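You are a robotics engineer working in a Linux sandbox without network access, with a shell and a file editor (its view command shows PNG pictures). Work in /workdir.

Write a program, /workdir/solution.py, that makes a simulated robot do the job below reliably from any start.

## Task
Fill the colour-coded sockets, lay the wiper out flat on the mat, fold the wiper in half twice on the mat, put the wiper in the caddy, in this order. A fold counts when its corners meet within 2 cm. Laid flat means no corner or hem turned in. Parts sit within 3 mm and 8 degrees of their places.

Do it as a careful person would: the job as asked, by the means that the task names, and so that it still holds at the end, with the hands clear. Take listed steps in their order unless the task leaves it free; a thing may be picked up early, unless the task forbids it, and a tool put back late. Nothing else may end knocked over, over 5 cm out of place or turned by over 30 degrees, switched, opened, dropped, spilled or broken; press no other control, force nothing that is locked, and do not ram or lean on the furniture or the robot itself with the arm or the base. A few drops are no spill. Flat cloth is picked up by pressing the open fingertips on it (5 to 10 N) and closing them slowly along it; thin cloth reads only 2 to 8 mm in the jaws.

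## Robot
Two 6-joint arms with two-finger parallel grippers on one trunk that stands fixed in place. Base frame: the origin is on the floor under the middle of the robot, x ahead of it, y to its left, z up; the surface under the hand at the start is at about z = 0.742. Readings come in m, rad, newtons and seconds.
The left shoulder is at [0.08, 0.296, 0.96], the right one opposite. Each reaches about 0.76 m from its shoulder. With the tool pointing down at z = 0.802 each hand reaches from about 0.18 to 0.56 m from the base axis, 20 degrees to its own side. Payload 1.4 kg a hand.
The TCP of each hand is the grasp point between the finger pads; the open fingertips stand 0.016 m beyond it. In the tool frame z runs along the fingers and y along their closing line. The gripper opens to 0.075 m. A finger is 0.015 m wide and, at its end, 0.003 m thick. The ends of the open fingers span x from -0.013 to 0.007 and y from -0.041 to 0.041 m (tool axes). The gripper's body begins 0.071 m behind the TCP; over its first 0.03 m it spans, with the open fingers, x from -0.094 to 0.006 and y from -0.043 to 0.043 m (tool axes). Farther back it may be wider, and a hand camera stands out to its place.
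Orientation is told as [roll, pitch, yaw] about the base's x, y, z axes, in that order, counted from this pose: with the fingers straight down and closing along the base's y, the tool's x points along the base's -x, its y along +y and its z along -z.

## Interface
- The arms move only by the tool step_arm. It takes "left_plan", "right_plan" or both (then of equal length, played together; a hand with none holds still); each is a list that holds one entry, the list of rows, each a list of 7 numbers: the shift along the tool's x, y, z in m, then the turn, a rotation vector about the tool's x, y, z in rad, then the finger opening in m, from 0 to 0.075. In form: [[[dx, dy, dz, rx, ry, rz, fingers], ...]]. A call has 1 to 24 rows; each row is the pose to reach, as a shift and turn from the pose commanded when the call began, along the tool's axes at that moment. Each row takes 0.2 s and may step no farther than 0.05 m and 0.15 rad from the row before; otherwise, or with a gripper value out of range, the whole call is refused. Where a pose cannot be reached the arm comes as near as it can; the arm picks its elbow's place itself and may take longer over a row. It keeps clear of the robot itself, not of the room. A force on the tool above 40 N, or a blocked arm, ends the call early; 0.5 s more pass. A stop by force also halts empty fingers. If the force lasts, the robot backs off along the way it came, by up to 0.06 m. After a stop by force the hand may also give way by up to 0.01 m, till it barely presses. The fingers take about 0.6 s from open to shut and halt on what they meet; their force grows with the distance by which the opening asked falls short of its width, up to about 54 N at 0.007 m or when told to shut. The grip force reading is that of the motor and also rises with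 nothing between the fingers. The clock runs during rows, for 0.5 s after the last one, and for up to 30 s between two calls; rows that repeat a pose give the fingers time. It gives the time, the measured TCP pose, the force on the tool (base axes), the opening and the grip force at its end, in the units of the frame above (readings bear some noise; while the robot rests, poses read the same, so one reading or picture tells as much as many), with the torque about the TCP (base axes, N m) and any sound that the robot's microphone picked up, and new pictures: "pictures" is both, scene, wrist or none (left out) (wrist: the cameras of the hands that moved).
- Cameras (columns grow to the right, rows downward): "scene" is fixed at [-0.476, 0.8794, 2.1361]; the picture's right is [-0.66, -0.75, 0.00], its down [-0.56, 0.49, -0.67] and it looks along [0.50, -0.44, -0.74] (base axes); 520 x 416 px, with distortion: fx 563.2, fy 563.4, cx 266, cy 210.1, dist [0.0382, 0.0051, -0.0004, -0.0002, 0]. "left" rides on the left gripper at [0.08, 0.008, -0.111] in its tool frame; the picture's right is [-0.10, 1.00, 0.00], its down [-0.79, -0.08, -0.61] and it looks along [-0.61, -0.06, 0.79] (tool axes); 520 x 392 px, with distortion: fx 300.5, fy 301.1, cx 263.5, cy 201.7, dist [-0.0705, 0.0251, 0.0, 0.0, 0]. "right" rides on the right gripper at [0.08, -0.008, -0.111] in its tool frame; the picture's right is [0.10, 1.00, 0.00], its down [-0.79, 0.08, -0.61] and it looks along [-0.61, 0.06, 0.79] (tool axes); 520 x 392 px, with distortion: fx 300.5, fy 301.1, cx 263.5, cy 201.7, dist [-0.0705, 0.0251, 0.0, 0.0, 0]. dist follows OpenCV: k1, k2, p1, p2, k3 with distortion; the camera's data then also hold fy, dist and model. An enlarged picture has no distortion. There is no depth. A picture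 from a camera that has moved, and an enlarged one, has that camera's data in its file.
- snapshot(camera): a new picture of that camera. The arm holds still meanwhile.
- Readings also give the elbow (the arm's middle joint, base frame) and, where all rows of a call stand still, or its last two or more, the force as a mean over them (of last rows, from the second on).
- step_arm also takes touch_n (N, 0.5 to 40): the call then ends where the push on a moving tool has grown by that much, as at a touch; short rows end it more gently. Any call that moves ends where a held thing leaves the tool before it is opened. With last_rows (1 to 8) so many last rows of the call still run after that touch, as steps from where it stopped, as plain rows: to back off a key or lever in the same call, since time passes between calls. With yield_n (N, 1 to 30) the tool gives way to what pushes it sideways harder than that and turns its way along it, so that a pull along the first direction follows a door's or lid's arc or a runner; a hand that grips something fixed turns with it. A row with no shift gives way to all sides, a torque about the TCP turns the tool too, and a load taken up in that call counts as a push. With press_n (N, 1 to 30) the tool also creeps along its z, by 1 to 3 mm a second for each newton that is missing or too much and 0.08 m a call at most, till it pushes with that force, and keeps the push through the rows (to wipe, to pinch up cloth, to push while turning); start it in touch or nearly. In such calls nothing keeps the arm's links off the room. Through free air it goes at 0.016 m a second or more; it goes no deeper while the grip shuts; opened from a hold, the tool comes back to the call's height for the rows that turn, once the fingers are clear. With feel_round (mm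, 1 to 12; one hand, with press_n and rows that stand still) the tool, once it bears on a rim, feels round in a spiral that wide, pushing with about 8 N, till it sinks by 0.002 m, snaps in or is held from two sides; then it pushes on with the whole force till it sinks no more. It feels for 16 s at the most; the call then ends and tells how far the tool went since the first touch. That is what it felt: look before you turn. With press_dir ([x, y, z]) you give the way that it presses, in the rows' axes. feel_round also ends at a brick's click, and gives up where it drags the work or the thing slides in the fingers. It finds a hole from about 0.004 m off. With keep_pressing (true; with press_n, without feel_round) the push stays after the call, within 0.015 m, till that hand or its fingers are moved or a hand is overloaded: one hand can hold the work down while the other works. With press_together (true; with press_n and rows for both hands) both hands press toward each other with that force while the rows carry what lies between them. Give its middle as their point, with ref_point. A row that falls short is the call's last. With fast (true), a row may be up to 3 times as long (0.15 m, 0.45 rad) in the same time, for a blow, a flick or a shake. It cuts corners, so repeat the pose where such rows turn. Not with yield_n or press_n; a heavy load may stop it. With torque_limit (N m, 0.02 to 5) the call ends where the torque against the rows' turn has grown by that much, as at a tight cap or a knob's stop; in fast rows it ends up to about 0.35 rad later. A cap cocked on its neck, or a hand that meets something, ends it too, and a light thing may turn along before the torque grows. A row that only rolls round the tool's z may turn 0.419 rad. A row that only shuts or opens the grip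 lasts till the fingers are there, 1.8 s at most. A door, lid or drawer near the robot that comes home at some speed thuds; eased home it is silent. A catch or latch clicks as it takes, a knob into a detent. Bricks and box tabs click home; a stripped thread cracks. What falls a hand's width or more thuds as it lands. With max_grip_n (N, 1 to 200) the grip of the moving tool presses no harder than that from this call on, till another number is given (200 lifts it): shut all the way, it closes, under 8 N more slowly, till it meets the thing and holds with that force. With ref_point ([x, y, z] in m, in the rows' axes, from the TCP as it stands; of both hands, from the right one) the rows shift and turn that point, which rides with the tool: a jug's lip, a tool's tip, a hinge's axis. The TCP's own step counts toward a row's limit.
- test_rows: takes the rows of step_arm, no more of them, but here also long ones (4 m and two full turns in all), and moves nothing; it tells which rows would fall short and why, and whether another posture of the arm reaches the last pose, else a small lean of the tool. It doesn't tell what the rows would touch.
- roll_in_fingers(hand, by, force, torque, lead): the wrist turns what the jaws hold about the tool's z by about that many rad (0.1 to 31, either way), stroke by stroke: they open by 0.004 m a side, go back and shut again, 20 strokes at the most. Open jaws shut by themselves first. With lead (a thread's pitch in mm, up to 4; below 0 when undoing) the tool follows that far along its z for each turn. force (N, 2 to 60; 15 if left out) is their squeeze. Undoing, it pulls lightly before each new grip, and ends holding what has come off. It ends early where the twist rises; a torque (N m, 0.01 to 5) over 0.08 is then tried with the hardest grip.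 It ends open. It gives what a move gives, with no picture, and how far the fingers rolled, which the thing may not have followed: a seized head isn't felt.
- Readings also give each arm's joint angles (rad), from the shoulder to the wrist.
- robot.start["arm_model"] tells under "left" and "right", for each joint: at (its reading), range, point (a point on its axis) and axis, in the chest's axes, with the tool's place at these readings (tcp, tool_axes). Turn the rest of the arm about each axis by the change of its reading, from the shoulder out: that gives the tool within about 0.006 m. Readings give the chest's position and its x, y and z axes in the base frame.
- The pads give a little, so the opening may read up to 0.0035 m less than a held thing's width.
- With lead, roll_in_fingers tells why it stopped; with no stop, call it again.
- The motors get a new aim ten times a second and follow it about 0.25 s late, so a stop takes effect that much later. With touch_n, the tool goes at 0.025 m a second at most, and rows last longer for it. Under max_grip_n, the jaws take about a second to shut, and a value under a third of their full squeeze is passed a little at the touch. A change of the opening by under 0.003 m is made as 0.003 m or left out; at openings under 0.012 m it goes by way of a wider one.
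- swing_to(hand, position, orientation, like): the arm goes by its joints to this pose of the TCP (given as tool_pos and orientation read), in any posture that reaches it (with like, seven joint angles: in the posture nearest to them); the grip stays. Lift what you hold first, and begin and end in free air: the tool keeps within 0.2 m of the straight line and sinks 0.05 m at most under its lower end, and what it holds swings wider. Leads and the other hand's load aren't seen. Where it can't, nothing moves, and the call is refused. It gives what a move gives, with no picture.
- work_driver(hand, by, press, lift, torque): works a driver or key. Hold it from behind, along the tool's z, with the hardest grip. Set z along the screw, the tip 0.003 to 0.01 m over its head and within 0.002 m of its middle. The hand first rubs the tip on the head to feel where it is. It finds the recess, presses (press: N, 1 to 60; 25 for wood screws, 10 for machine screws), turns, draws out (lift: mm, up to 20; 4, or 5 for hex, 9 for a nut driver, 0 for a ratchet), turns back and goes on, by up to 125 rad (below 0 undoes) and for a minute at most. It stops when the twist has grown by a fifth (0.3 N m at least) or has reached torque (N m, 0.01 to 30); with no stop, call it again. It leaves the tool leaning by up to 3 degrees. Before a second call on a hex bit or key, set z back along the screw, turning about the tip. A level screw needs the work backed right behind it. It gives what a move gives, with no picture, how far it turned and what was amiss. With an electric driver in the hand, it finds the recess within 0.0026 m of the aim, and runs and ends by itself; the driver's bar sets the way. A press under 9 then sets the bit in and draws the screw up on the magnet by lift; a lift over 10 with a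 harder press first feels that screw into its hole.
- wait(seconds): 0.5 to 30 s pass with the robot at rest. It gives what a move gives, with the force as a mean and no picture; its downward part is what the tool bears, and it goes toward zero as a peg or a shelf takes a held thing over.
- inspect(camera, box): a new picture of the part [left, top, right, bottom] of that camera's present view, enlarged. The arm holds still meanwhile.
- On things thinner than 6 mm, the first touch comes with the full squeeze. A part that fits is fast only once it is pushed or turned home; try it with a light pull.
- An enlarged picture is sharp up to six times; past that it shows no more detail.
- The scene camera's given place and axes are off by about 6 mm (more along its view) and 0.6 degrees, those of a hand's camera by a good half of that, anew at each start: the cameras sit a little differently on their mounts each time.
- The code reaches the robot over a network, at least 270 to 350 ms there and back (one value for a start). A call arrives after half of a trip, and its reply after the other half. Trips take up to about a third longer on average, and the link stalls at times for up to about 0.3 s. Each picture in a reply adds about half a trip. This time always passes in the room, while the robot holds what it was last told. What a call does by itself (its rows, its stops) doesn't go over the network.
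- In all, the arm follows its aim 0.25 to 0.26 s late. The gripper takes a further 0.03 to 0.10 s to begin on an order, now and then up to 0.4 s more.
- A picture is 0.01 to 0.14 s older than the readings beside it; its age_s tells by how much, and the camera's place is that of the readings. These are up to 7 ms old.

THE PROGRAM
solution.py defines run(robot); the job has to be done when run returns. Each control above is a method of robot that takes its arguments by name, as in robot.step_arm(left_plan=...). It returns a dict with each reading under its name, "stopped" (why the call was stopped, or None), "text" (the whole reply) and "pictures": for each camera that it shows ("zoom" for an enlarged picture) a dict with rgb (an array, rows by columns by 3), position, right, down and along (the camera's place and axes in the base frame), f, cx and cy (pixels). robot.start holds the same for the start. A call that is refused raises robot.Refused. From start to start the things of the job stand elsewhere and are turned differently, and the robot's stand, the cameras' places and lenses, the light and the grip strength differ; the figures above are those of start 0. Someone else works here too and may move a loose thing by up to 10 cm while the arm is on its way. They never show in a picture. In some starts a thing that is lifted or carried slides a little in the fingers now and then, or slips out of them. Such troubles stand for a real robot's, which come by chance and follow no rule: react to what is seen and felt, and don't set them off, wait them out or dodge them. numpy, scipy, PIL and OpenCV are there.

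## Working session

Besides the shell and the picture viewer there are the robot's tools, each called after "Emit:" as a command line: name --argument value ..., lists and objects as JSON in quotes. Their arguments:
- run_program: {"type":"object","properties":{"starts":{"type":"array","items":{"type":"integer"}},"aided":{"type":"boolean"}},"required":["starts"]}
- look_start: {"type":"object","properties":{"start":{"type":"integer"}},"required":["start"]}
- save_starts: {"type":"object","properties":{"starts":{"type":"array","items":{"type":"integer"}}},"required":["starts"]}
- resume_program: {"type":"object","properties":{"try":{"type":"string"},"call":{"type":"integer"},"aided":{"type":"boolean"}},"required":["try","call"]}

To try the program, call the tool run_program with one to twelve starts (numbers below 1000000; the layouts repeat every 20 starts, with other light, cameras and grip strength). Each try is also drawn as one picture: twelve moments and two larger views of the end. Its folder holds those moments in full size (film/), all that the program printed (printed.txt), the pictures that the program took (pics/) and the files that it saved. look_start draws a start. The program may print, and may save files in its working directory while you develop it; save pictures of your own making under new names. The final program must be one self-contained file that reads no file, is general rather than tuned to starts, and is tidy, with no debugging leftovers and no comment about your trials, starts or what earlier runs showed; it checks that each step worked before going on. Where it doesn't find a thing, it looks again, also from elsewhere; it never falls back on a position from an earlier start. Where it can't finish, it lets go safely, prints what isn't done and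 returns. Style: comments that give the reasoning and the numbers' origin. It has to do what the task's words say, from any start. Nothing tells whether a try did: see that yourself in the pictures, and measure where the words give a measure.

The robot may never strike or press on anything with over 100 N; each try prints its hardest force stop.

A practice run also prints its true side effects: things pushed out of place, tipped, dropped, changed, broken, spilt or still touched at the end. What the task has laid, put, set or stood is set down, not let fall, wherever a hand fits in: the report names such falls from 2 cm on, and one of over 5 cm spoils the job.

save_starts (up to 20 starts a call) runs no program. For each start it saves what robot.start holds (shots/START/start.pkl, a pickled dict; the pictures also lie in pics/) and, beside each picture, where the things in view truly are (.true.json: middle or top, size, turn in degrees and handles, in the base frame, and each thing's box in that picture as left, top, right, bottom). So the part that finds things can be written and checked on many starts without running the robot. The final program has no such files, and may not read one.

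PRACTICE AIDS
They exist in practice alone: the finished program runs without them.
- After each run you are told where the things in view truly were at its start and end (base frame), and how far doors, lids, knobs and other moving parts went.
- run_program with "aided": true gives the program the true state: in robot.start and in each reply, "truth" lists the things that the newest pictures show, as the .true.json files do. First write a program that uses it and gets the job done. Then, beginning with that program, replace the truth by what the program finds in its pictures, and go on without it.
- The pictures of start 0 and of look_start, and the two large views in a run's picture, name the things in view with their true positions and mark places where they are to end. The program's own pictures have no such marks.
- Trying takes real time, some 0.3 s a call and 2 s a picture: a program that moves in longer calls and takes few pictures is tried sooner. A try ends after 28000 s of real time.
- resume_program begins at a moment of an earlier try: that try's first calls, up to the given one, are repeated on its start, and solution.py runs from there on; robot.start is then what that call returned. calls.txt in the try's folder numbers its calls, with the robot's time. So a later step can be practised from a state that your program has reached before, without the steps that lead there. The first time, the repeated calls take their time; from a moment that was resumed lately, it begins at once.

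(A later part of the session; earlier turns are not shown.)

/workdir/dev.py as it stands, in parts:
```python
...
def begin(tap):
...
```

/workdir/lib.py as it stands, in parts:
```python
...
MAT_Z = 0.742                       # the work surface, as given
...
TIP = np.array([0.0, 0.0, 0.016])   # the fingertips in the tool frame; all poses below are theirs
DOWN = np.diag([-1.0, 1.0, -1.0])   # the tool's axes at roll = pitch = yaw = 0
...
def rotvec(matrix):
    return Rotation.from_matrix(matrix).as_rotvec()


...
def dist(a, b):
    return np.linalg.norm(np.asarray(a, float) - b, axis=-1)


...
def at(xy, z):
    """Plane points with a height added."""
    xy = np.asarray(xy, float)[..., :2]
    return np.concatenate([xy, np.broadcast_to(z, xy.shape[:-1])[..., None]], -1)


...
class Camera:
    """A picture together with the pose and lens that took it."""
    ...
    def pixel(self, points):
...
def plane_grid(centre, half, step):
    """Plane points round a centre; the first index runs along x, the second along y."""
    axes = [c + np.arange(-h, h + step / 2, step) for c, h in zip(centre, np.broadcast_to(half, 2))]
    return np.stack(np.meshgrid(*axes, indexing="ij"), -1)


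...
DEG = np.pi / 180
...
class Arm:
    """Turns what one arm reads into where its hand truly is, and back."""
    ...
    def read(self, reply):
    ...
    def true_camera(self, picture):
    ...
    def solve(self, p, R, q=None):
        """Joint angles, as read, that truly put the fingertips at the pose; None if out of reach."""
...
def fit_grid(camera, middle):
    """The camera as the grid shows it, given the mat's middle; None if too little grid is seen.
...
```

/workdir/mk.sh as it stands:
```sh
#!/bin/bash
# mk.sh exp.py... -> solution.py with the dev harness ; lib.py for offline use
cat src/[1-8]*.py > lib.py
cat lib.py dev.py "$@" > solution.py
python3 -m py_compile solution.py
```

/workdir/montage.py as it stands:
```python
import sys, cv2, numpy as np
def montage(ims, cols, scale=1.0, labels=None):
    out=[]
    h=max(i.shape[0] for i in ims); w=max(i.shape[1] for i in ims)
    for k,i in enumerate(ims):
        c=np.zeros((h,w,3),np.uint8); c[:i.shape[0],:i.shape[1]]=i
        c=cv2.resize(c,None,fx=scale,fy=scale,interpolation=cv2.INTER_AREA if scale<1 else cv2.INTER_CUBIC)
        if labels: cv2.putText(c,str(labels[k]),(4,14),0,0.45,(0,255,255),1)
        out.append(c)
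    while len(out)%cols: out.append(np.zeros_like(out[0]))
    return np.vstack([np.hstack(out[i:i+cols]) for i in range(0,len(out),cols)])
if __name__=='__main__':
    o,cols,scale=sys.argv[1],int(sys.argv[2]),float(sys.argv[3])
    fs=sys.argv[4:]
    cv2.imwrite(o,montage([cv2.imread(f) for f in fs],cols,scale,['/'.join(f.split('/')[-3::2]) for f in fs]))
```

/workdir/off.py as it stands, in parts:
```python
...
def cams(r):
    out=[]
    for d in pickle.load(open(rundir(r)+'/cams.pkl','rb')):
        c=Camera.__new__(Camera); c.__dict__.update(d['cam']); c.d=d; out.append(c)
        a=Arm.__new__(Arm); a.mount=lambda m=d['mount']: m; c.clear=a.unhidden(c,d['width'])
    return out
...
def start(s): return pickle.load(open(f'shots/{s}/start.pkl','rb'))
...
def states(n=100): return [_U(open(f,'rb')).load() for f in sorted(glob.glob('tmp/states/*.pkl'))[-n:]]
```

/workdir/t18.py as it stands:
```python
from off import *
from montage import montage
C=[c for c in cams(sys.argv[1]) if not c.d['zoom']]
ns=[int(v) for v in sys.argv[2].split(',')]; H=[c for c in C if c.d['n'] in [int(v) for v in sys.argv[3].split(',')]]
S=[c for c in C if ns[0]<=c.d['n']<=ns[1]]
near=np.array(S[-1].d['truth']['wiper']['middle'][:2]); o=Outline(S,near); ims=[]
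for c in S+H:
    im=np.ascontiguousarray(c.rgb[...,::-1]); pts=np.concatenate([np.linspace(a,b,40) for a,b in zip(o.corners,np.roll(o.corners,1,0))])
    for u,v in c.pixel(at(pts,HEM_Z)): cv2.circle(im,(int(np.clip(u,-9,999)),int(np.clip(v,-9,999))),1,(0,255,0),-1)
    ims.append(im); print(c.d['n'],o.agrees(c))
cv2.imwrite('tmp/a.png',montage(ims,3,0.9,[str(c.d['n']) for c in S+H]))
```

```bash
cd /workdir; sed -i "s/\['wiper'\]\['middle'\]/['wiper']['centre']/" t18.py; python3 t18.py 090_start7 160,164 167,168; cat > fem.py <<'E'
import numpy as np, scipy.sparse as sp, scipy.sparse.linalg as sl
from scipy import ndimage
from scipy.optimize import brentq
nx,ny,h=34,28,0.01; nu=0.25
D=np.array([[1,nu,0],[nu,1,0],[0,0,(1-nu)/2]])/(1-nu*nu)
def B(a,b):
    dx=np.array([-(1-b),(1-b),(1+b),-(1+b)])/2/h; dy=np.array([-(1-a),-(1+a),(1+a),(1-a)])/2/h
    M=np.zeros((3,8)); M[0,::2]=dx; M[1,1::2]=dy; M[2,::2]=dy; M[2,1::2]=dx; return M
g=3**-.5; Ke=sum(B(a,b).T@D@B(a,b) for a in(-g,g) for b in(-g,g))*h*h/4
idx=np.arange((nx+1)*(ny+1)).reshape(nx+1,ny+1); el=np.stack([idx[:-1,:-1],idx[1:,:-1],idx[1:,1:],idx[:-1,1:]],-1).reshape(-1,4)
dof=np.stack([2*el,2*el+1],-1).reshape(-1,8)
K=sp.coo_matrix((np.tile(Ke.ravel(),len(el)),(np.repeat(dof,8,1).ravel(),np.tile(dof,8).ravel()))).tocsc()+1e-8*sp.eye(2*idx.size); LU=sl.splu(K.tocsc())
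X=np.stack(np.meshgrid((np.arange(nx+1)-nx/2)*h,(np.arange(ny+1)-ny/2)*h,indexing='ij'),-1).reshape(-1,2); w=np.bincount(el.ravel())/el.size
cr=lambda a,b:a[...,0]*b[...,1]-a[...,1]*b[...,0]; ac=lambda v:np.stack([-v[...,1],v[...,0]],-1)
def fr(p,d,om):
    v=d+om*ac(X-p); return -v/np.maximum(np.linalg.norm(v,axis=1),1e-6)[:,None]*w[:,None]
def case(p,d,om=None,span=(0,0.005)):
    p=np.array(p); d=np.array([np.sin(d),np.cos(d)])
    if om is None: om=brentq(lambda o:cr(X-p,fr(p,d,o)).sum(),-200,200)
    f=fr(p,d,om); F=-f.sum(0); T=-cr(X-p,f).sum(); s=np.array(span)
    for k in(-1,1):
        q=np.exp(-((X-p-k*s)**2).sum(1)/2/.008**2); f=f+(q/q.sum())[:,None]*(F/2+k*T*ac(s)/2/(s@s))
    S=(LU.solve(f.ravel())[dof]@(D@B(0,0)).T).reshape(nx,ny,3); S=ndimage.gaussian_filter(S,(1.5,1.5,0),mode='nearest')
    m=(S[...,0]+S[...,1])/2-np.hypot((S[...,0]-S[...,1])/2,S[...,2]); C=X[el].mean(1).reshape(nx,ny,2)
    far=np.minimum(*[np.linalg.norm(C-p-k*s,axis=-1) for k in(-1,1)])>.04; i=np.where(far,m,0).argmin()
    edge=np.minimum.reduce([m[0].min(),m[-1].min(),m[:,0].min(),m[:,-1].min()])
    return f"om{om:5.1f} max{-m.ravel()[i]:4.1f} at{np.round(C.reshape(-1,2)[i],2)} edge{-edge:4.1f} rms{np.sqrt((np.minimum(m,0)**2).mean()):.2f}"
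if __name__=='__main__':
    for off in (0,.04,.08,.11):
        print('along',off,case((0,off),0,0,(0,.039)),'| across',case((0,off),0,0,(.039,0)))
    print('along rot2',case((0,.04),0,2,(0,.039)),'slant',case((0,.04),.45,0,(0,.039)),'spin',case((0,0),0,1e3,(0,.039)))
    for p in ((.04,.12),(.07,.12),(.1,.12),(.14,.115)):
        for d in (-.3,0,.3,.6,.9): print(p,d,case(p,d))
E
python3 fem.py
```

```text
160 True
162 True
164 True
167 False
168 True
along 0 om  0.0 max 2.9 at[ 0.   -0.14] edge 2.9 rms1.18 | across om  0.0 max 2.5 at[-0.04  0.04] edge 2.1 rms1.02
along 0.04 om  0.0 max 2.2 at[ 0.   -0.14] edge 2.2 rms0.90 | across om  0.0 max 1.8 at[-0.06  0.08] edge 1.6 rms0.76
along 0.08 om  0.0 max 1.7 at[ 0.   -0.14] edge 1.7 rms0.76 | across om  0.0 max 1.3 at[-0.   -0.14] edge 1.3 rms0.59
along 0.11 om  0.0 max 1.5 at[ 0.   -0.14] edge 1.5 rms0.72 | across om  0.0 max 1.2 at[ 0.   -0.14] edge 1.2 rms0.54
along rot2 om  2.0 max 2.8 at[0.04 0.02] edge 2.0 rms0.93 slant om  0.0 max 3.4 at[0.04 0.02] edge 2.0 rms1.00 spin om1000.0 max 7.8 at[ 0.04 -0.02] edge 0.9 rms2.56
(0.04, 0.12) -0.3 om  3.0 max 1.1 at[-0.02  0.02] edge 0.9 rms0.64
(0.04, 0.12) 0 om  1.7 max 1.2 at[ 0.02 -0.14] edge 1.2 rms0.66
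(0.04, 0.12) 0.3 om  0.1 max 1.3 at[ 0.02 -0.14] edge 1.3 rms0.67
(0.04, 0.12) 0.6 om -1.5 max 1.3 at[ 0.02 -0.14] edge 1.3 rms0.68
(0.04, 0.12) 0.9 om -2.9 max 1.8 at[0.1  0.14] edge 1.8 rms0.69
(0.07, 0.12) -0.3 om  3.5 max 1.2 at[0.02 0.04] edge 0.9 rms0.60
(0.07, 0.12) 0 om  2.6 max 1.1 at[-0.    0.02] edge 1.0 rms0.59
(0.07, 0.12) 0.3 om  1.2 max 1.1 at[0.16 0.08] edge 1.1 rms0.59
(0.07, 0.12) 0.6 om -0.4 max 1.2 at[0.16 0.08] edge 1.2 rms0.61
(0.07, 0.12) 0.9 om -1.9 max 1.3 at[0.16 0.06] edge 1.3 rms0.63
(0.1, 0.12) -0.3 om  3.6 max 1.3 at[0.05 0.06] edge 1.2 rms0.58
(0.1, 0.12) 0 om  3.0 max 1.0 at[0.02 0.04] edge 0.6 rms0.52
(0.1, 0.12) 0.3 om  1.9 max 0.9 at[0.02 0.02] edge 0.7 rms0.50
(0.1, 0.12) 0.6 om  0.5 max 0.9 at[0.   0.02] edge 0.9 rms0.51
(0.1, 0.12) 0.9 om -1.0 max 1.0 at[ 0.05 -0.14] edge 1.0 rms0.53
(0.14, 0.115) -0.3 om  3.5 max 2.2 at[0.   0.14] edge 2.2 rms0.67
(0.14, 0.115) 0 om  3.3 max 1.0 at[0.04 0.04] edge 0.3 rms0.45
(0.14, 0.115) 0.3 om  2.4 max 0.8 at[0.02 0.02] edge 0.4 rms0.41
(0.14, 0.115) 0.6 om  1.2 max 0.8 at[0.02 0.02] edge 0.6 rms0.41
(0.14, 0.115) 0.9 om -0.1 max 0.8 at[0.02 0.  ] edge 0.7 rms0.42
```

View /workdir/tmp/a.png

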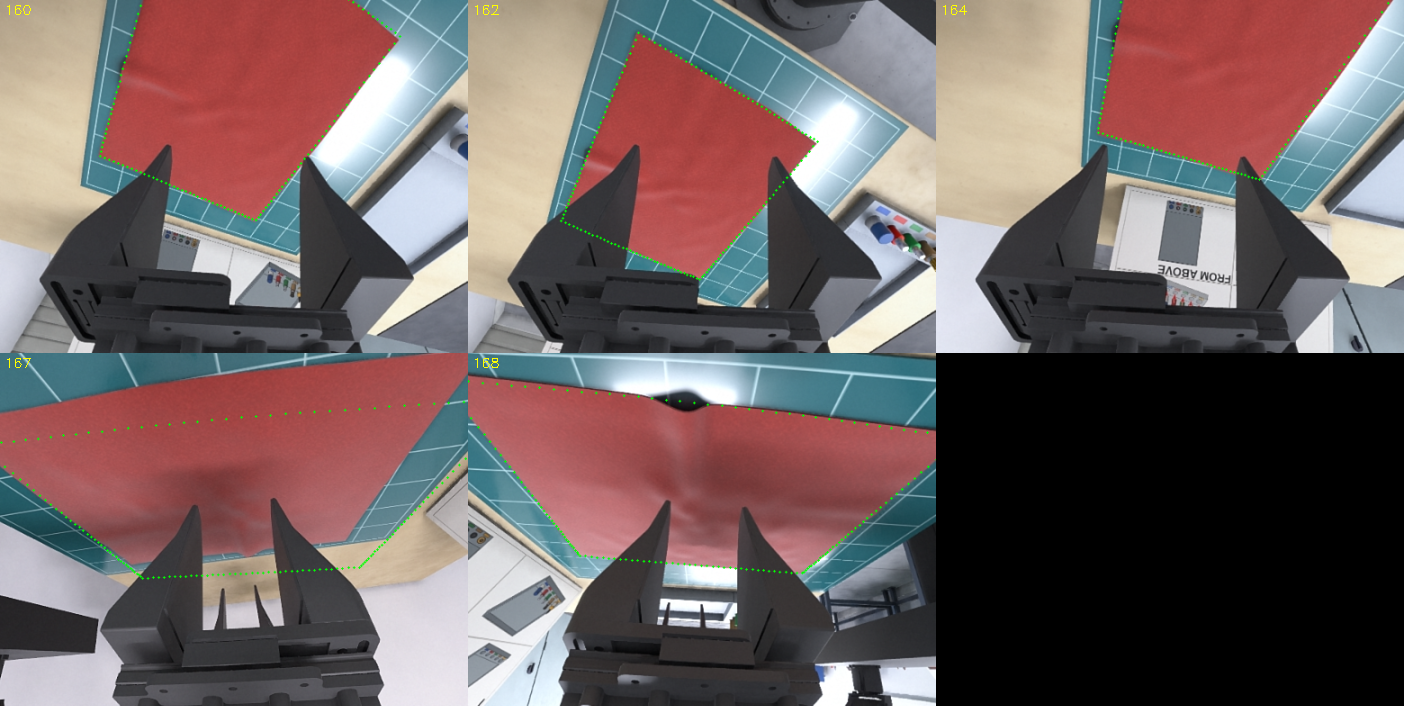

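```bash
cd /workdir; cat src/30_mat.py; python3 - <<'E'
from off import *
L=pickle.load(open('runs/090_start7/log.pkl','rb'))
for i in range(164,len(L)):
    n,k,o=L[i]; print(i,n,list(k),o.get('time_s'),o.get('left_tool_pos'),o.get('left_orientation'),o.get('left_joint angles'),o.get('left_ft_force'),o.get('stopped'))
print(L[166][2]['text'][:900])
E
```

```text
# ---------------------------------------------------------------------------------------------
# The mat: its printed grid is the ruler by which both arms are calibrated
# ---------------------------------------------------------------------------------------------

MAT_HALF = np.array([0.235, 0.21])      # 9 by 8 cells and a border of 1 cm
CELL = 0.05
GRID_PHASE = np.array([CELL / 2, 0.0])  # with 9 cells along x, the middle lies between two lines


def mat_colour(rgb, strict=1.15):
    red, green, blue = np.moveaxis(np.asarray(rgb, np.float32), -1, 0)
    return (green > strict * red + 3) & (blue > (0.5 + strict / 2) * red + 3) & (green > 0.8 * blue)


def table_colour(rgb):
    red, green, blue = np.moveaxis(np.asarray(rgb, np.float32), -1, 0)
    return (red > 1.1 * blue) & (green > 1.03 * blue) & (green > 0.7 * red) & (red > 0.95 * green) & (red > 80)


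def grid_line_pixels(rgb):
    """Sub-pixel points on the mat's thin bright lines, and the lines' directions there."""
    grey = smooth(rgb[..., :2].mean(-1), 1.2)
    gx, gy = cv2.Sobel(grey, -1, 1, 0) / 8, cv2.Sobel(grey, -1, 0, 1) / 8
    xx, yy, xy = (cv2.Sobel(grey, -1, *order) / 4 for order in ((2, 0), (0, 2), (1, 1)))
    bend = (xx + yy) / 2 - np.hypot((xx - yy) / 2, xy)          # strongly negative across a bright line
    normal = 0.5 * np.arctan2(2 * xy, xx - yy) + np.pi / 2
    nx, ny = np.cos(normal), np.sin(normal)
    crest = -(gx * nx + gy * ny) / np.minimum(bend, -1e-3)
    good = ~grown(~mat_colour(cv2.medianBlur(rgb, 11)), 1) & (bend < -1.2)
    good &= np.maximum(np.abs(crest * nx), np.abs(crest * ny)) < 0.55
    good[:3] = good[-3:] = good[:, :3] = good[:, -3:] = False
    v, u = np.nonzero(good)
    return np.stack([u + (crest * nx)[good], v + (crest * ny)[good]], 1), np.stack([-ny[good], nx[good]], 1)


def fit_grid(camera, middle):
    """The camera as the grid shows it, given the mat's middle; None if too little grid is seen.

    The grid repeats, so the place returned is the fitting one nearest to the camera's given place.
    """
    pixels, tangents = grid_line_pixels(camera.rgb)
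    if len(pixels) < 400:
        return None
    rays = unit(camera.ray(pixels))
    normals = unit(np.cross(rays, camera.ray(pixels + tangents)))
    fixed = (np.abs(normals[:, 0]) < np.abs(normals[:, 1])).astype(int)    # the coordinate a line holds fixed

    # The turn first: each straight piece spans a plane with the camera that must hold the x or y axis.
    usable = np.abs(normals[:, :2]).min(1) < 0.3
    cells = np.round(pixels).astype(int)
    planes, runs, weights, straight = [], [], [], np.zeros(len(pixels), bool)
    for axis in (0, 1):
        chosen = np.nonzero(usable & (fixed == axis))[0]
        mask = np.zeros(camera.rgb.shape[:2], np.uint8)
        mask[cells[chosen, 1], cells[chosen, 0]] = 1
        pieces = cv2.connectedComponents(mask)[1][cells[chosen, 1], cells[chosen, 0]]
        for piece in np.nonzero(np.bincount(pieces) >= 12)[0]:
            members = chosen[pieces == piece]
            _, spread, vt = np.linalg.svd(rays[members], full_matrices=False)
            if spread[2] / np.sqrt(len(members)) < 0.5 / camera.f:
                planes.append(vt[2])
                runs.append(1 - axis)
                weights.append(min(len(members), 50) / 30)
                straight[members] = True
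    if min(runs.count(0), runs.count(1)) < 6:
        return None
    planes, w = np.array(planes), np.zeros(3)
    for scale in (0.05, 0.01):
        w = least_squares(lambda w: (planes @ turn(w).T)[np.arange(len(runs)), runs] * weights, w,
                          loss="cauchy", f_scale=scale).x

    # Then the height at which the lines fall 5 cm apart, and their phase.
    keep = straight & ((rays @ turn(w).T)[:, 2] < -0.3)
    pixels, tangents, rays, fixed = pixels[keep], tangents[keep], rays[keep], fixed[keep]
    each = np.arange(len(rays))

    def slope(w, rays):
        d = rays @ turn(w).T
        return (d[:, :2] / -d[:, 2:])[each, fixed]

    s = slope(w, rays)
    heights = camera.p[2] - MAT_Z + np.arange(-0.025, 0.025, 0.001)
    waves = np.exp(2j * np.pi * heights[:, None] * s / CELL) / (1 + s * s)
    sums = np.stack([waves[:, fixed == axis].sum(1) for axis in (0, 1)], 1)
    best = np.abs(sums).sum(1).argmax()
    origin = middle + GRID_PHASE
    shift = wrap(origin - np.angle(sums[best]) / (2 * np.pi) * CELL - camera.p[:2], CELL)
    step = np.r_[shift, MAT_Z + heights[best] - camera.p[2], w]

    # Last, all six together, on distances in pixels.
    per_pixel = heights[best] * np.abs(slope(w, camera.ray(pixels + across(tangents))) - s) + 1e-5

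    def misfit(step):
        p = camera.p + step[:3]
        return wrap((p[:2] - origin)[fixed] + (p[2] - MAT_Z) * slope(step[3:], rays), CELL) / per_pixel

    for scale in (2.0, 0.5):
        step = least_squares(misfit, step, loss="cauchy", f_scale=scale, x_scale=0.01).x
    good = np.abs(misfit(step)) < 1
    p = camera.p + step[:3]
    lines = np.round(((p[:2] - origin)[fixed] + (p[2] - MAT_Z) * slope(step[3:], rays)) / CELL)
    counts = [np.unique(lines[good & (fixed == axis)], return_counts=True)[1] for axis in (0, 1)]
    if good.mean() < 0.85 or min((c > 25).sum() for c in counts) < 3:
        return None
    return camera.nudged(step)


def mat_evidence(cameras, middle):
    """By how many whole cells the mat's middle is off, judged from where mat and bare table are seen."""
    points = plane_grid(middle, MAT_HALF + 3 * CELL, 0.005)
    votes = np.zeros(points.shape[:2])
    for camera in cameras:
        rgb = cv2.medianBlur(camera.rgb, 5)
        votes += camera.sample(mat_colour(rgb, 1.3).astype(float) - table_colour(rgb), at(points, MAT_Z))
    shifts = plane_grid((0, 0), 3 * CELL, CELL).reshape(-1, 2)
    scores = [votes[(np.abs(points - middle - shift) < MAT_HALF).all(-1)].sum() for shift in shifts]
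    return shifts[np.argmax(scores)]


def find_fingertips(arm, cameras):
    """The directions in which a camera sees its own fingertips, from enlarged pictures over the mat."""
    # The fingers are grey and stay put.  The mat is teal, and its lines and glare are bright and move.
    greys = [(tints(rgb)[0] > -0.12) & (rgb[..., 1] < 150) for rgb in (smooth(c.rgb, 1) for c in cameras)]
    finger = opened(np.mean(greys, axis=0) > 0.7, 2)
    found = []
    for u, v in np.round(arm.camera_at(np.zeros(3), np.eye(3), cameras[0]).pixel(APEXES)).astype(int):
        # The mount is off by up to 8 mm, which is 40 enlarged pixels.
        left, top = max(u - 55, 0), max(v - 50, 0)
        pieces = ndimage.label(finger[top:v + 70, left:u + 55])[0]
        rows, columns = np.nonzero((pieces > 0) & (pieces == np.bincount(pieces[-1], minlength=2)[1:].argmax() + 1))
        # A tip is about 20 pixels wide, 15 below its end; anything else is a misreading.
        if len(rows) < 200 or rows.min() < 5 or not 12 < (rows == rows.min() + 15).sum() < 30:
            return None
        found.append([left + columns[rows < rows.min() + 5].mean(), top + rows.min() - 0.5])
    return cameras[0].ray(found) @ cameras[0].R


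def park(rig, *arms):
    """Takes hands up and out to their own sides, where they hide nothing and are in nobody's way."""
    rig.fly({arm: (np.array([0.27, 0.42 * arm.side, 0.93]), tool(0), None) for arm in arms})


def calibrate(rig):
    """Finds the mat and, from pictures of its grid, the errors of both arms and their cameras."""
    park(rig, *rig.arms)
    scene = Camera(rig.robot.snapshot(camera="scene")["pictures"]["scene"])
    points = plane_grid((0.45, 0.0), (0.4, 0.6), 0.01)
    seen = opened(scene.sample(mat_colour(cv2.medianBlur(scene.rgb, 5), 1.3), at(points, MAT_Z)) > 0.5, 2)
    # If the scene camera can't see it, the first views are aimed at the table ahead.
    middle = np.percentile(points[seen], [3, 97], axis=0).mean(0) if seen.sum() > 200 else np.array([0.45, 0.0])

    # Ahead, to the arm's side, height, yaw toward the other side, tilt and roll: views that turn
    # each wrist joint both ways.  The later ones stand in for views that show too little grid.
    views = [(-0.17, 0.04, 0.94, 0.3, 0.0, 0.0), (-0.03, 0.10, 0.88, 0.7, 0.45, 0.0),
             (-0.08, 0.06, 0.87, 1.45, 0.15, 0.15), (-0.16, -0.02, 0.87, 1.0, -0.1, -0.2),
             (-0.17, 0.12, 0.86, -0.2, 0.15, 0.15), (-0.11, 0.08, 0.87, 0.6, 0.0, 0.0),
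             (-0.14, 0.0, 0.92, 0.8, 0.1, 0.0), (-0.2, 0.1, 0.9, 0.3, 0.2, -0.1), (-0.1, 0.14, 0.9, 1.1, 0.2, 0.0)]
    for arm in (rig.right, rig.left):
        cameras, tips = [], []
        between_tips = arm.camera_at(np.zeros(3), np.eye(3)).pixel(APEXES).mean(0)
        for ahead, aside, z, yaw, tilt, roll in views:
            p = at(middle + [ahead, aside * arm.side], z)
            R = tool(-yaw * arm.side, tilt, roll * arm.side)
            for _ in range(8):          # a view that is out of reach is taken from nearer by
                if arm.ease(p, R) < 0.05:
                    p[:2] -= 0.015 * heading(arm.outward(p))
            p[0] = max(p[0], 0.27)      # keeps the camera off the robot's own deck
            if arm.ease(p, R) < 0.02:
                continue
            rig.fly({arm: (p, R, OPEN)}, hold=1)
            camera = rig.look(arm)
            seen = fit_grid(camera, middle)
            if seen is None:
                continue
            if not cameras:
                # The first view settles which cell is which.  For the first arm it also places the
                # mat, and with that the frame in which everything else is measured.
                if rig.mat is None:
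                    middle = middle - (seen.p - camera.p)[:2]
                    seen = seen.placed(at(camera.p, seen.p[2]), seen.R)
                    middle = rig.mat = middle + mat_evidence([seen], middle)
                else:
                    seen = seen.placed(seen.p - at(mat_evidence([seen], middle), 0), seen.R)
            cameras.append(seen)
            arm.learn(seen)
            if len(cameras) >= 3:
                tips.append(rig.look(arm, np.r_[between_tips - [108, 81], between_tips + [108, 81]]))
            if len(cameras) >= 6:
                arm.apex_rays = find_fingertips(arm, tips)
                if arm.apex_rays is not None:
                    break
        if len(cameras) < 4 or np.any(np.abs(mat_evidence(cameras, middle)) > CELL / 2):
            raise Unfinished(f"the {arm.name} camera can't make out the mat's grid")
        arm.refit()
        park(rig, arm)
164 snapshot ['camera'] None None None None None None
165 inspect ['camera', 'box'] None None None None None None
166 step_arm ['left_plan', 'right_plan', 'pictures'] 230.7 [0.4817, -0.0313, 0.8056] [-0.066, -0.393, -1.628] [0.62, 1.229, 0.0, 0.579, 1.175, 1.204, -0.991] [-4.3, 2.9, -0.5] None
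167 snapshot ['camera'] None None None None None None
168 snapshot ['camera'] None None None None None None
169 step_arm ['left_plan', 'right_plan', 'pictures'] 233.2 [0.486, -0.0347, 0.8115] [-0.044, -0.405, -1.636] [0.62, 1.229, 0.0, 0.56, 1.169, 1.204, -0.991] [2.9, -2.2, 0.3] None
170 step_arm ['left_plan', 'right_plan', 'pictures'] 234.2 [0.4854, -0.0316, 0.8078] [-0.052, -0.4, -1.63] [0.614, 1.227, 0.0, 0.578, 1.164, 1.204, -0.993] [-3.3, 2.6, 0.5] None
time_s: 230.7
left_tool_pos: [0.4817, -0.0313, 0.8056]
left_orientation: [-0.066, -0.393, -1.628]
left_ft_force: [-4.3, 2.9, -0.5]
left_torque: [0.0, -0.06, 0.08]
left_finger_gap: 0.04
left_grasp_force: 0.1
left_joint angles: [0.62, 1.229, 0.0, 0.579, 1.175, 1.204, -0.991]
left_elbow: [0.279, 0.1441, 1.0481]
right_tool_pos: [0.4715, -0.2751, 0.8187]
right_orientation: [-0.068, -0.431, 1.607]
right_ft_force: [-0.2, 0.1, 0.2]
right_torque: [0.0, 0.02, -0.03]
right_finger_gap: 0.04
right_grasp_force: 0.0
right_joint angles: [-0.012, 0.614, 0.0, 1.665, 0.81, 1.138, -1.593]
right_elbow: [0.2322, -0.3019, 1.176]
left joints allow a turn about the tool's z of: [1.047, -0.175]
right joints allow a turn about the tool's z of: [3.84, -0.349]
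chest position: [0.0, 0.0003, 0.96]
chest axes: [[1.0, -0.0001, 0.0], [0.0001, 1.0, 0.0], [0.0, 0.0, 1.0]]
```

```bash
cd /workdir; cat > t20.py <<'E'
from off import *
from montage import montage
ims=[];lab=[]
for spec in sys.argv[1:]:
    r,ns=spec.split(':')
    for c in cams(r):
        if c.d['n'] in [int(v) for v in ns.split(',')]:
            im=np.ascontiguousarray(c.rgb[...,::-1]); g=plane_grid(c.d['mat'],[.225,.2],.05).reshape(-1,2)
            W=np.array(c.d['truth']['wiper']['own_corners']); W[:,:2]+=off(c)
            for u,v in c.pixel(at(g,MAT_Z)): cv2.circle(im,(int(np.clip(u,-9,999)),int(np.clip(v,-9,999))),2,(0,255,255),-1)
            for u,v in c.pixel(np.concatenate([np.linspace(a,b,30) for a,b in zip(W,np.roll(W,1,0))])): cv2.circle(im,(int(np.clip(u,-9,999)),int(np.clip(v,-9,999))),1,(0,255,0),-1)
            f=fit_grid(c,c.d['mat']); print(c.d['n'],c.d['arm'],c.reading[0].round(2),c.reading[1].round(1),None if f is None else ((f.p-c.p)*1e3).round(1).tolist()+(rotvec(f.R@c.R.T)/DEG).round(1).tolist())
            ims.append(im); lab.append(str(c.d['n']))
cv2.imwrite('tmp/a.png',montage(ims,3,1,lab))
E
python3 - <<'E'
from off import *
for s in (1,7,18):
    print(s,[(c.d['n'],c.d['arm'][0]) for c in cams(f'090_start{s}') if c.d['n']>150 and c.d['pose'][0][2]<.85 and c.d['arm']=='left'])
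for rig,*_ in states(400):
    if hasattr(rig,'fold') and rig.tag=='start' and dist(rig.mat,[.47,-.12])<.02: print(rig.left.errors[:6]/DEG, rig.left.errors[6:9], rig.left.errors[17:]/DEG,len(rig.left.sightings)); print(np.array([s[0] for s in rig.left.sightings]).round(2)); break
E
```

```text
1 [(156, 'l')]
7 [(167, 'l')]
18 [(152, 'l'), (155, 'l'), (161, 'l')]Traceback (most recent call last):
  File "<stdin>", line 4, in <module>
  File "/workdir/off.py", line 30, in states
    def states(n=100): return [_U(open(f,'rb')).load() for f in sorted(glob.glob('tmp/states/*.pkl'))[-n:]]
                               ~~~~~~~~~~~~~~~~~~~~~^^
  File "/workdir/off.py", line 29, in find_class
    def find_class(s,m,n): return getattr(lib,n) if n in('Rig','Arm','Camera','Part','Caddy','Kitting','Wiper','Folding','Job') and hasattr(lib,n) else super().find_class(m,n)
                                                                                                                                                        ~~~~~~~~~~~~~~~~~~^^^^^
ModuleNotFoundError: No module named '<run_path>'
```

```bash
cd /workdir; sed -i "s/'Folding','Job')/'Folding','Job','Outline','Socket','Sighting')/; s/def find_class(s,m,n): return getattr(lib,n) if n in(.*) and hasattr(lib,n)/def find_class(s,m,n): return getattr(lib,n) if m=='<run_path>'/" off.py; python3 t20.py 090_start7:167,168 090_start1:156;  python3 - <<'E'
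from off import *
p=Camera(pickle.load(open('runs/090_start7/cams.pkl','rb'))[0]['cam']) if 0 else None
m=cams('090_start7')[0]; m=cams('090_start7')[-1].d['mat']
for rig,*_ in states(60):
    if dist(rig.mat,m)<1e-6:
        for a in rig.arms: print(a.errors[:6]/DEG, a.errors[6:9], a.errors[17:]/DEG,len(a.sightings)); 
        print(np.array([s[0] for s in rig.left.sightings]).round(2)); break
E
```

```text
167 left [ 0.62  1.23  0.58  1.18  1.2  -0.99] [ 1.  1. -1. -1. -1. -1.] [9.1, -7.4, 16.9, -2.4, -3.2, -0.1]
168 right [-0.01  0.61  1.66  0.81  1.14 -1.59] [-1. -1.  1. -1. -1. -1.] [0.2, 0.9, -0.3, 0.0, 0.1, 0.1]
156 left [-0.08  0.56  1.57  1.04  1.58  0.76] [ 0.3 -1.  -1.   1.   1.  -0.3] None
[-0.6383  0.7425  0.0374 -3.9402 -1.4396  1.6482] [-0.0169 -0.002   0.0017] [0.2426 0.3513 0.1124] 6
[-0.406   0.8425  0.1032  1.2766 -1.216   3.7014] [ 0.0069 -0.0072  0.0002] [0.3146 0.3472 0.0981] 6
[[ 0.94  0.72  0.96  1.48  1.56  0.64]
 [ 0.69  0.69  1.25  0.8   1.58 -0.05]
 [ 0.88  0.91  0.87  1.21  1.62 -0.6 ]
 [ 0.91  0.91  0.92  1.49  1.39 -0.13]
 [ 0.87  0.67  1.32  1.27  1.78  1.04]
 [ 0.81  0.88  0.91  1.4   1.58  0.17]]
```

View /workdir/tmp/a.png

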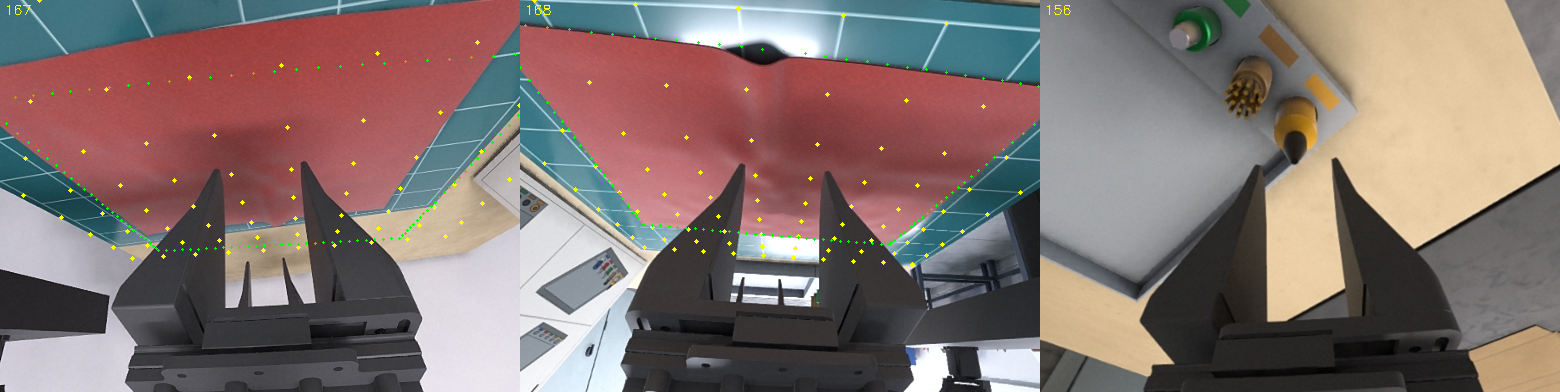

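```bash
cd /workdir; python3 - <<'E'
from off import *
import json
L=pickle.load(open('runs/090_start7/log.pkl','rb'))
print(L[167][2]['text']); print([k for k in L[167][2]])
c=[c for c in cams('090_start7') if c.d['n']==167][0]
p,R=c.reading[2:]; print(p-R@TIP, Rotation.from_matrix(R@DOWN).as_euler('xyz'), c.d['pose'][0])
k=L[166][1]; print(len(k['left_plan'][0]), np.array(k['left_plan'][0])[-4:], L[164-1][2].get('time_s'))
a=Arm(start(7),'left'); print(a.limits)
E
ls runs/090_start7/pics | tail -6; cat runs/090_start7/pics/$(ls runs/090_start7/pics | grep left.json | tail -1); tail -8 runs/090_start7/calls.txt | cut -c1-200
```

```text
taken
['stopped', 'text', 'taken', 'truth']
[ 0.4834 -0.0331  0.8089] [-0.0601 -0.3961 -1.6294] [ 0.4779 -0.0441  0.792 ]
14 [[-0.1891 -0.3472  0.0929  0.2259 -0.2746  1.258   0.04  ]
 [-0.2067 -0.3797  0.1011  0.2487 -0.2975  1.3732  0.04  ]
 [-0.2242 -0.4123  0.1093  0.2719 -0.32    1.4884  0.04  ]
 [-0.2417 -0.4451  0.1175  0.2953 -0.3423  1.6038  0.04  ]] 226.0
[[-2.5831  3.0194]
 [-1.5359  2.0595]
 [ 0.0349  3.0543]
 [-1.5359  1.5359]
 [ 0.0349  3.1067]
 [-2.0595  2.0595]]
194_zoom.json
194_zoom.png
197_left.json
197_left.png
198_right.json
198_right.png
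{"position": [0.5051, 0.0827, 0.8798], "right": [0.985, -0.1716, -0.0166], "down": [-0.0696, -0.4843, 0.8722], "along": [-0.1577, -0.8579, -0.489], "f": 300.5, "cx": 263.5, "cy": 201.7, "fy": 301.1, "dist": [-0.0705, 0.0251, 0.0, 0.0, 0], "model": "radial", "age_s": 0.098}163 226.0 s step_arm
164 226.2 s snapshot
165 226.7 s inspect
166 230.7 s step_arm
167 231.0 s snapshot
168 231.4 s snapshot
169 233.2 s step_arm
170 234.2 s step_arm
```

```bash
cd /workdir; cat > c3.py <<'E'
def experiment(tap):
    rig=begin(tap); l=rig.left; print(os.getcwd())
    for i in range(7):
        pic=tap.snapshot(camera='left')['pictures']['left']; c=l.true_camera(pic); f=fit_grid(c,rig.mat)
        print(i,pic.get('age_s'),(c.p*1e3).round(1),None if f is None else ((f.p-c.p)*1e3).round(1).tolist()+(rotvec(f.R@c.R.T)/DEG).round(1).tolist())
        if i>2: o=tap.wait(seconds=.5); l.read(o); print(o['time_s'],l.q,l.force)
E
./mk.sh cdev.py c3.py
```

```text
(no output)
```

Emit:
resume_program --try "090_start7" --call 166 --aided true

```text
start 7: the program ran to its end; ended at 240 s after 12 calls; force stops 0; side effects: none; picture: runs/091_start7/film.png
truly, at the start (base frame, m): oil dropper middle [0.282, 0.323, 0.782], turned -111.0 degrees; tip brush middle [0.286, 0.163, 0.776], turned -98.0 degrees; green gauge middle [0.31, 0.366, 0.773], turned 90.0 degrees; red gauge middle [0.308, 0.251, 0.773], turned -119.0 degrees; wax stick middle [0.287, 0.109, 0.771], turned -105.0 degrees; wiper middle [0.437, -0.412, 0.742], its own corners [[0.281, -0.269, 0.744], [0.26, -0.535, 0.742], [0.597, -0.562, 0.741], [0.614, -0.284, 0.743]], 99% lying open; mat top [0.47, -0.12, 0.742], turned -90.0 degrees; caddy top [0.538, 0.225, 0.744], turned -90.0 degrees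; caddy middle [0.51, 0.225, 0.752], turned -90.0 degrees
truly, at the end (base frame, m): oil dropper middle [0.377, 0.304, 0.786], turned -83.0 degrees; tip brush middle [0.378, 0.264, 0.78], turned -70.0 degrees; green gauge middle [0.378, 0.224, 0.776], turned 102.0 degrees; red gauge middle [0.378, 0.184, 0.776], turned -90.0 degrees; wax stick middle [0.378, 0.145, 0.774], turned -54.0 degrees; wiper middle [0.475, -0.159, 0.743], its own corners [[0.318, -0.013, 0.744], [0.303, -0.289, 0.744], [0.631, -0.309, 0.743], [0.653, -0.031, 0.743]], 100% lying open; mat top [0.47, -0.12, 0.742], turned -90.0 degrees; caddy top [0.538, 0.225, 0.744], turned -90.0 degrees; caddy middle [0.51, 0.225, 0.752], turned -90.0 degrees; leaflet middle [0.819, -0.04, 0.873], turned -90.0 degrees
loose state wiper
/workdir/runs/091_start7
0 0.078 [497.8  81.  880.5] [1.9, -2.5, 4.8, -1.0, -1.1, -0.1]
1 0.095 [497.5  81.1 879.9] [-2.6, 0.8, -1.3, -0.0, 0.1, -0.1]
2 0.089 [497.4  81.1 879.9] [-2.7, 1.0, -1.6, -0.0, 0.2, -0.1]
3 0.095 [497.4  81.1 879.9] [-2.7, 1.0, -1.6, -0.0, 0.2, -0.1]
234.3 [ 0.62   1.229  0.56   1.169  1.204 -0.991] [ 3.  -2.   0.2]
4 0.082 [497.6  80.9 879.8] [-3.0, 1.2, -1.5, 0.0, 0.1, -0.1]
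236.0 [ 0.62   1.229  0.56   1.169  1.204 -0.991] [ 2.  -1.8 -0.5]
5 0.08 [497.5  81.  879.7] [-3.0, 1.2, -1.5, 0.0, 0.1, -0.1]
237.7 [ 0.62   1.229  0.562  1.169  1.204 -0.991] [ 0.7 -0.9  0. ]
6 0.1 [497.4  81.  879.7] [-3.0, 1.1, -1.5, 0.0, 0.1, -0.1]
239.5 [ 0.62   1.229  0.562  1.169  1.204 -0.991] [ 2.  -1.2  0.6]
```

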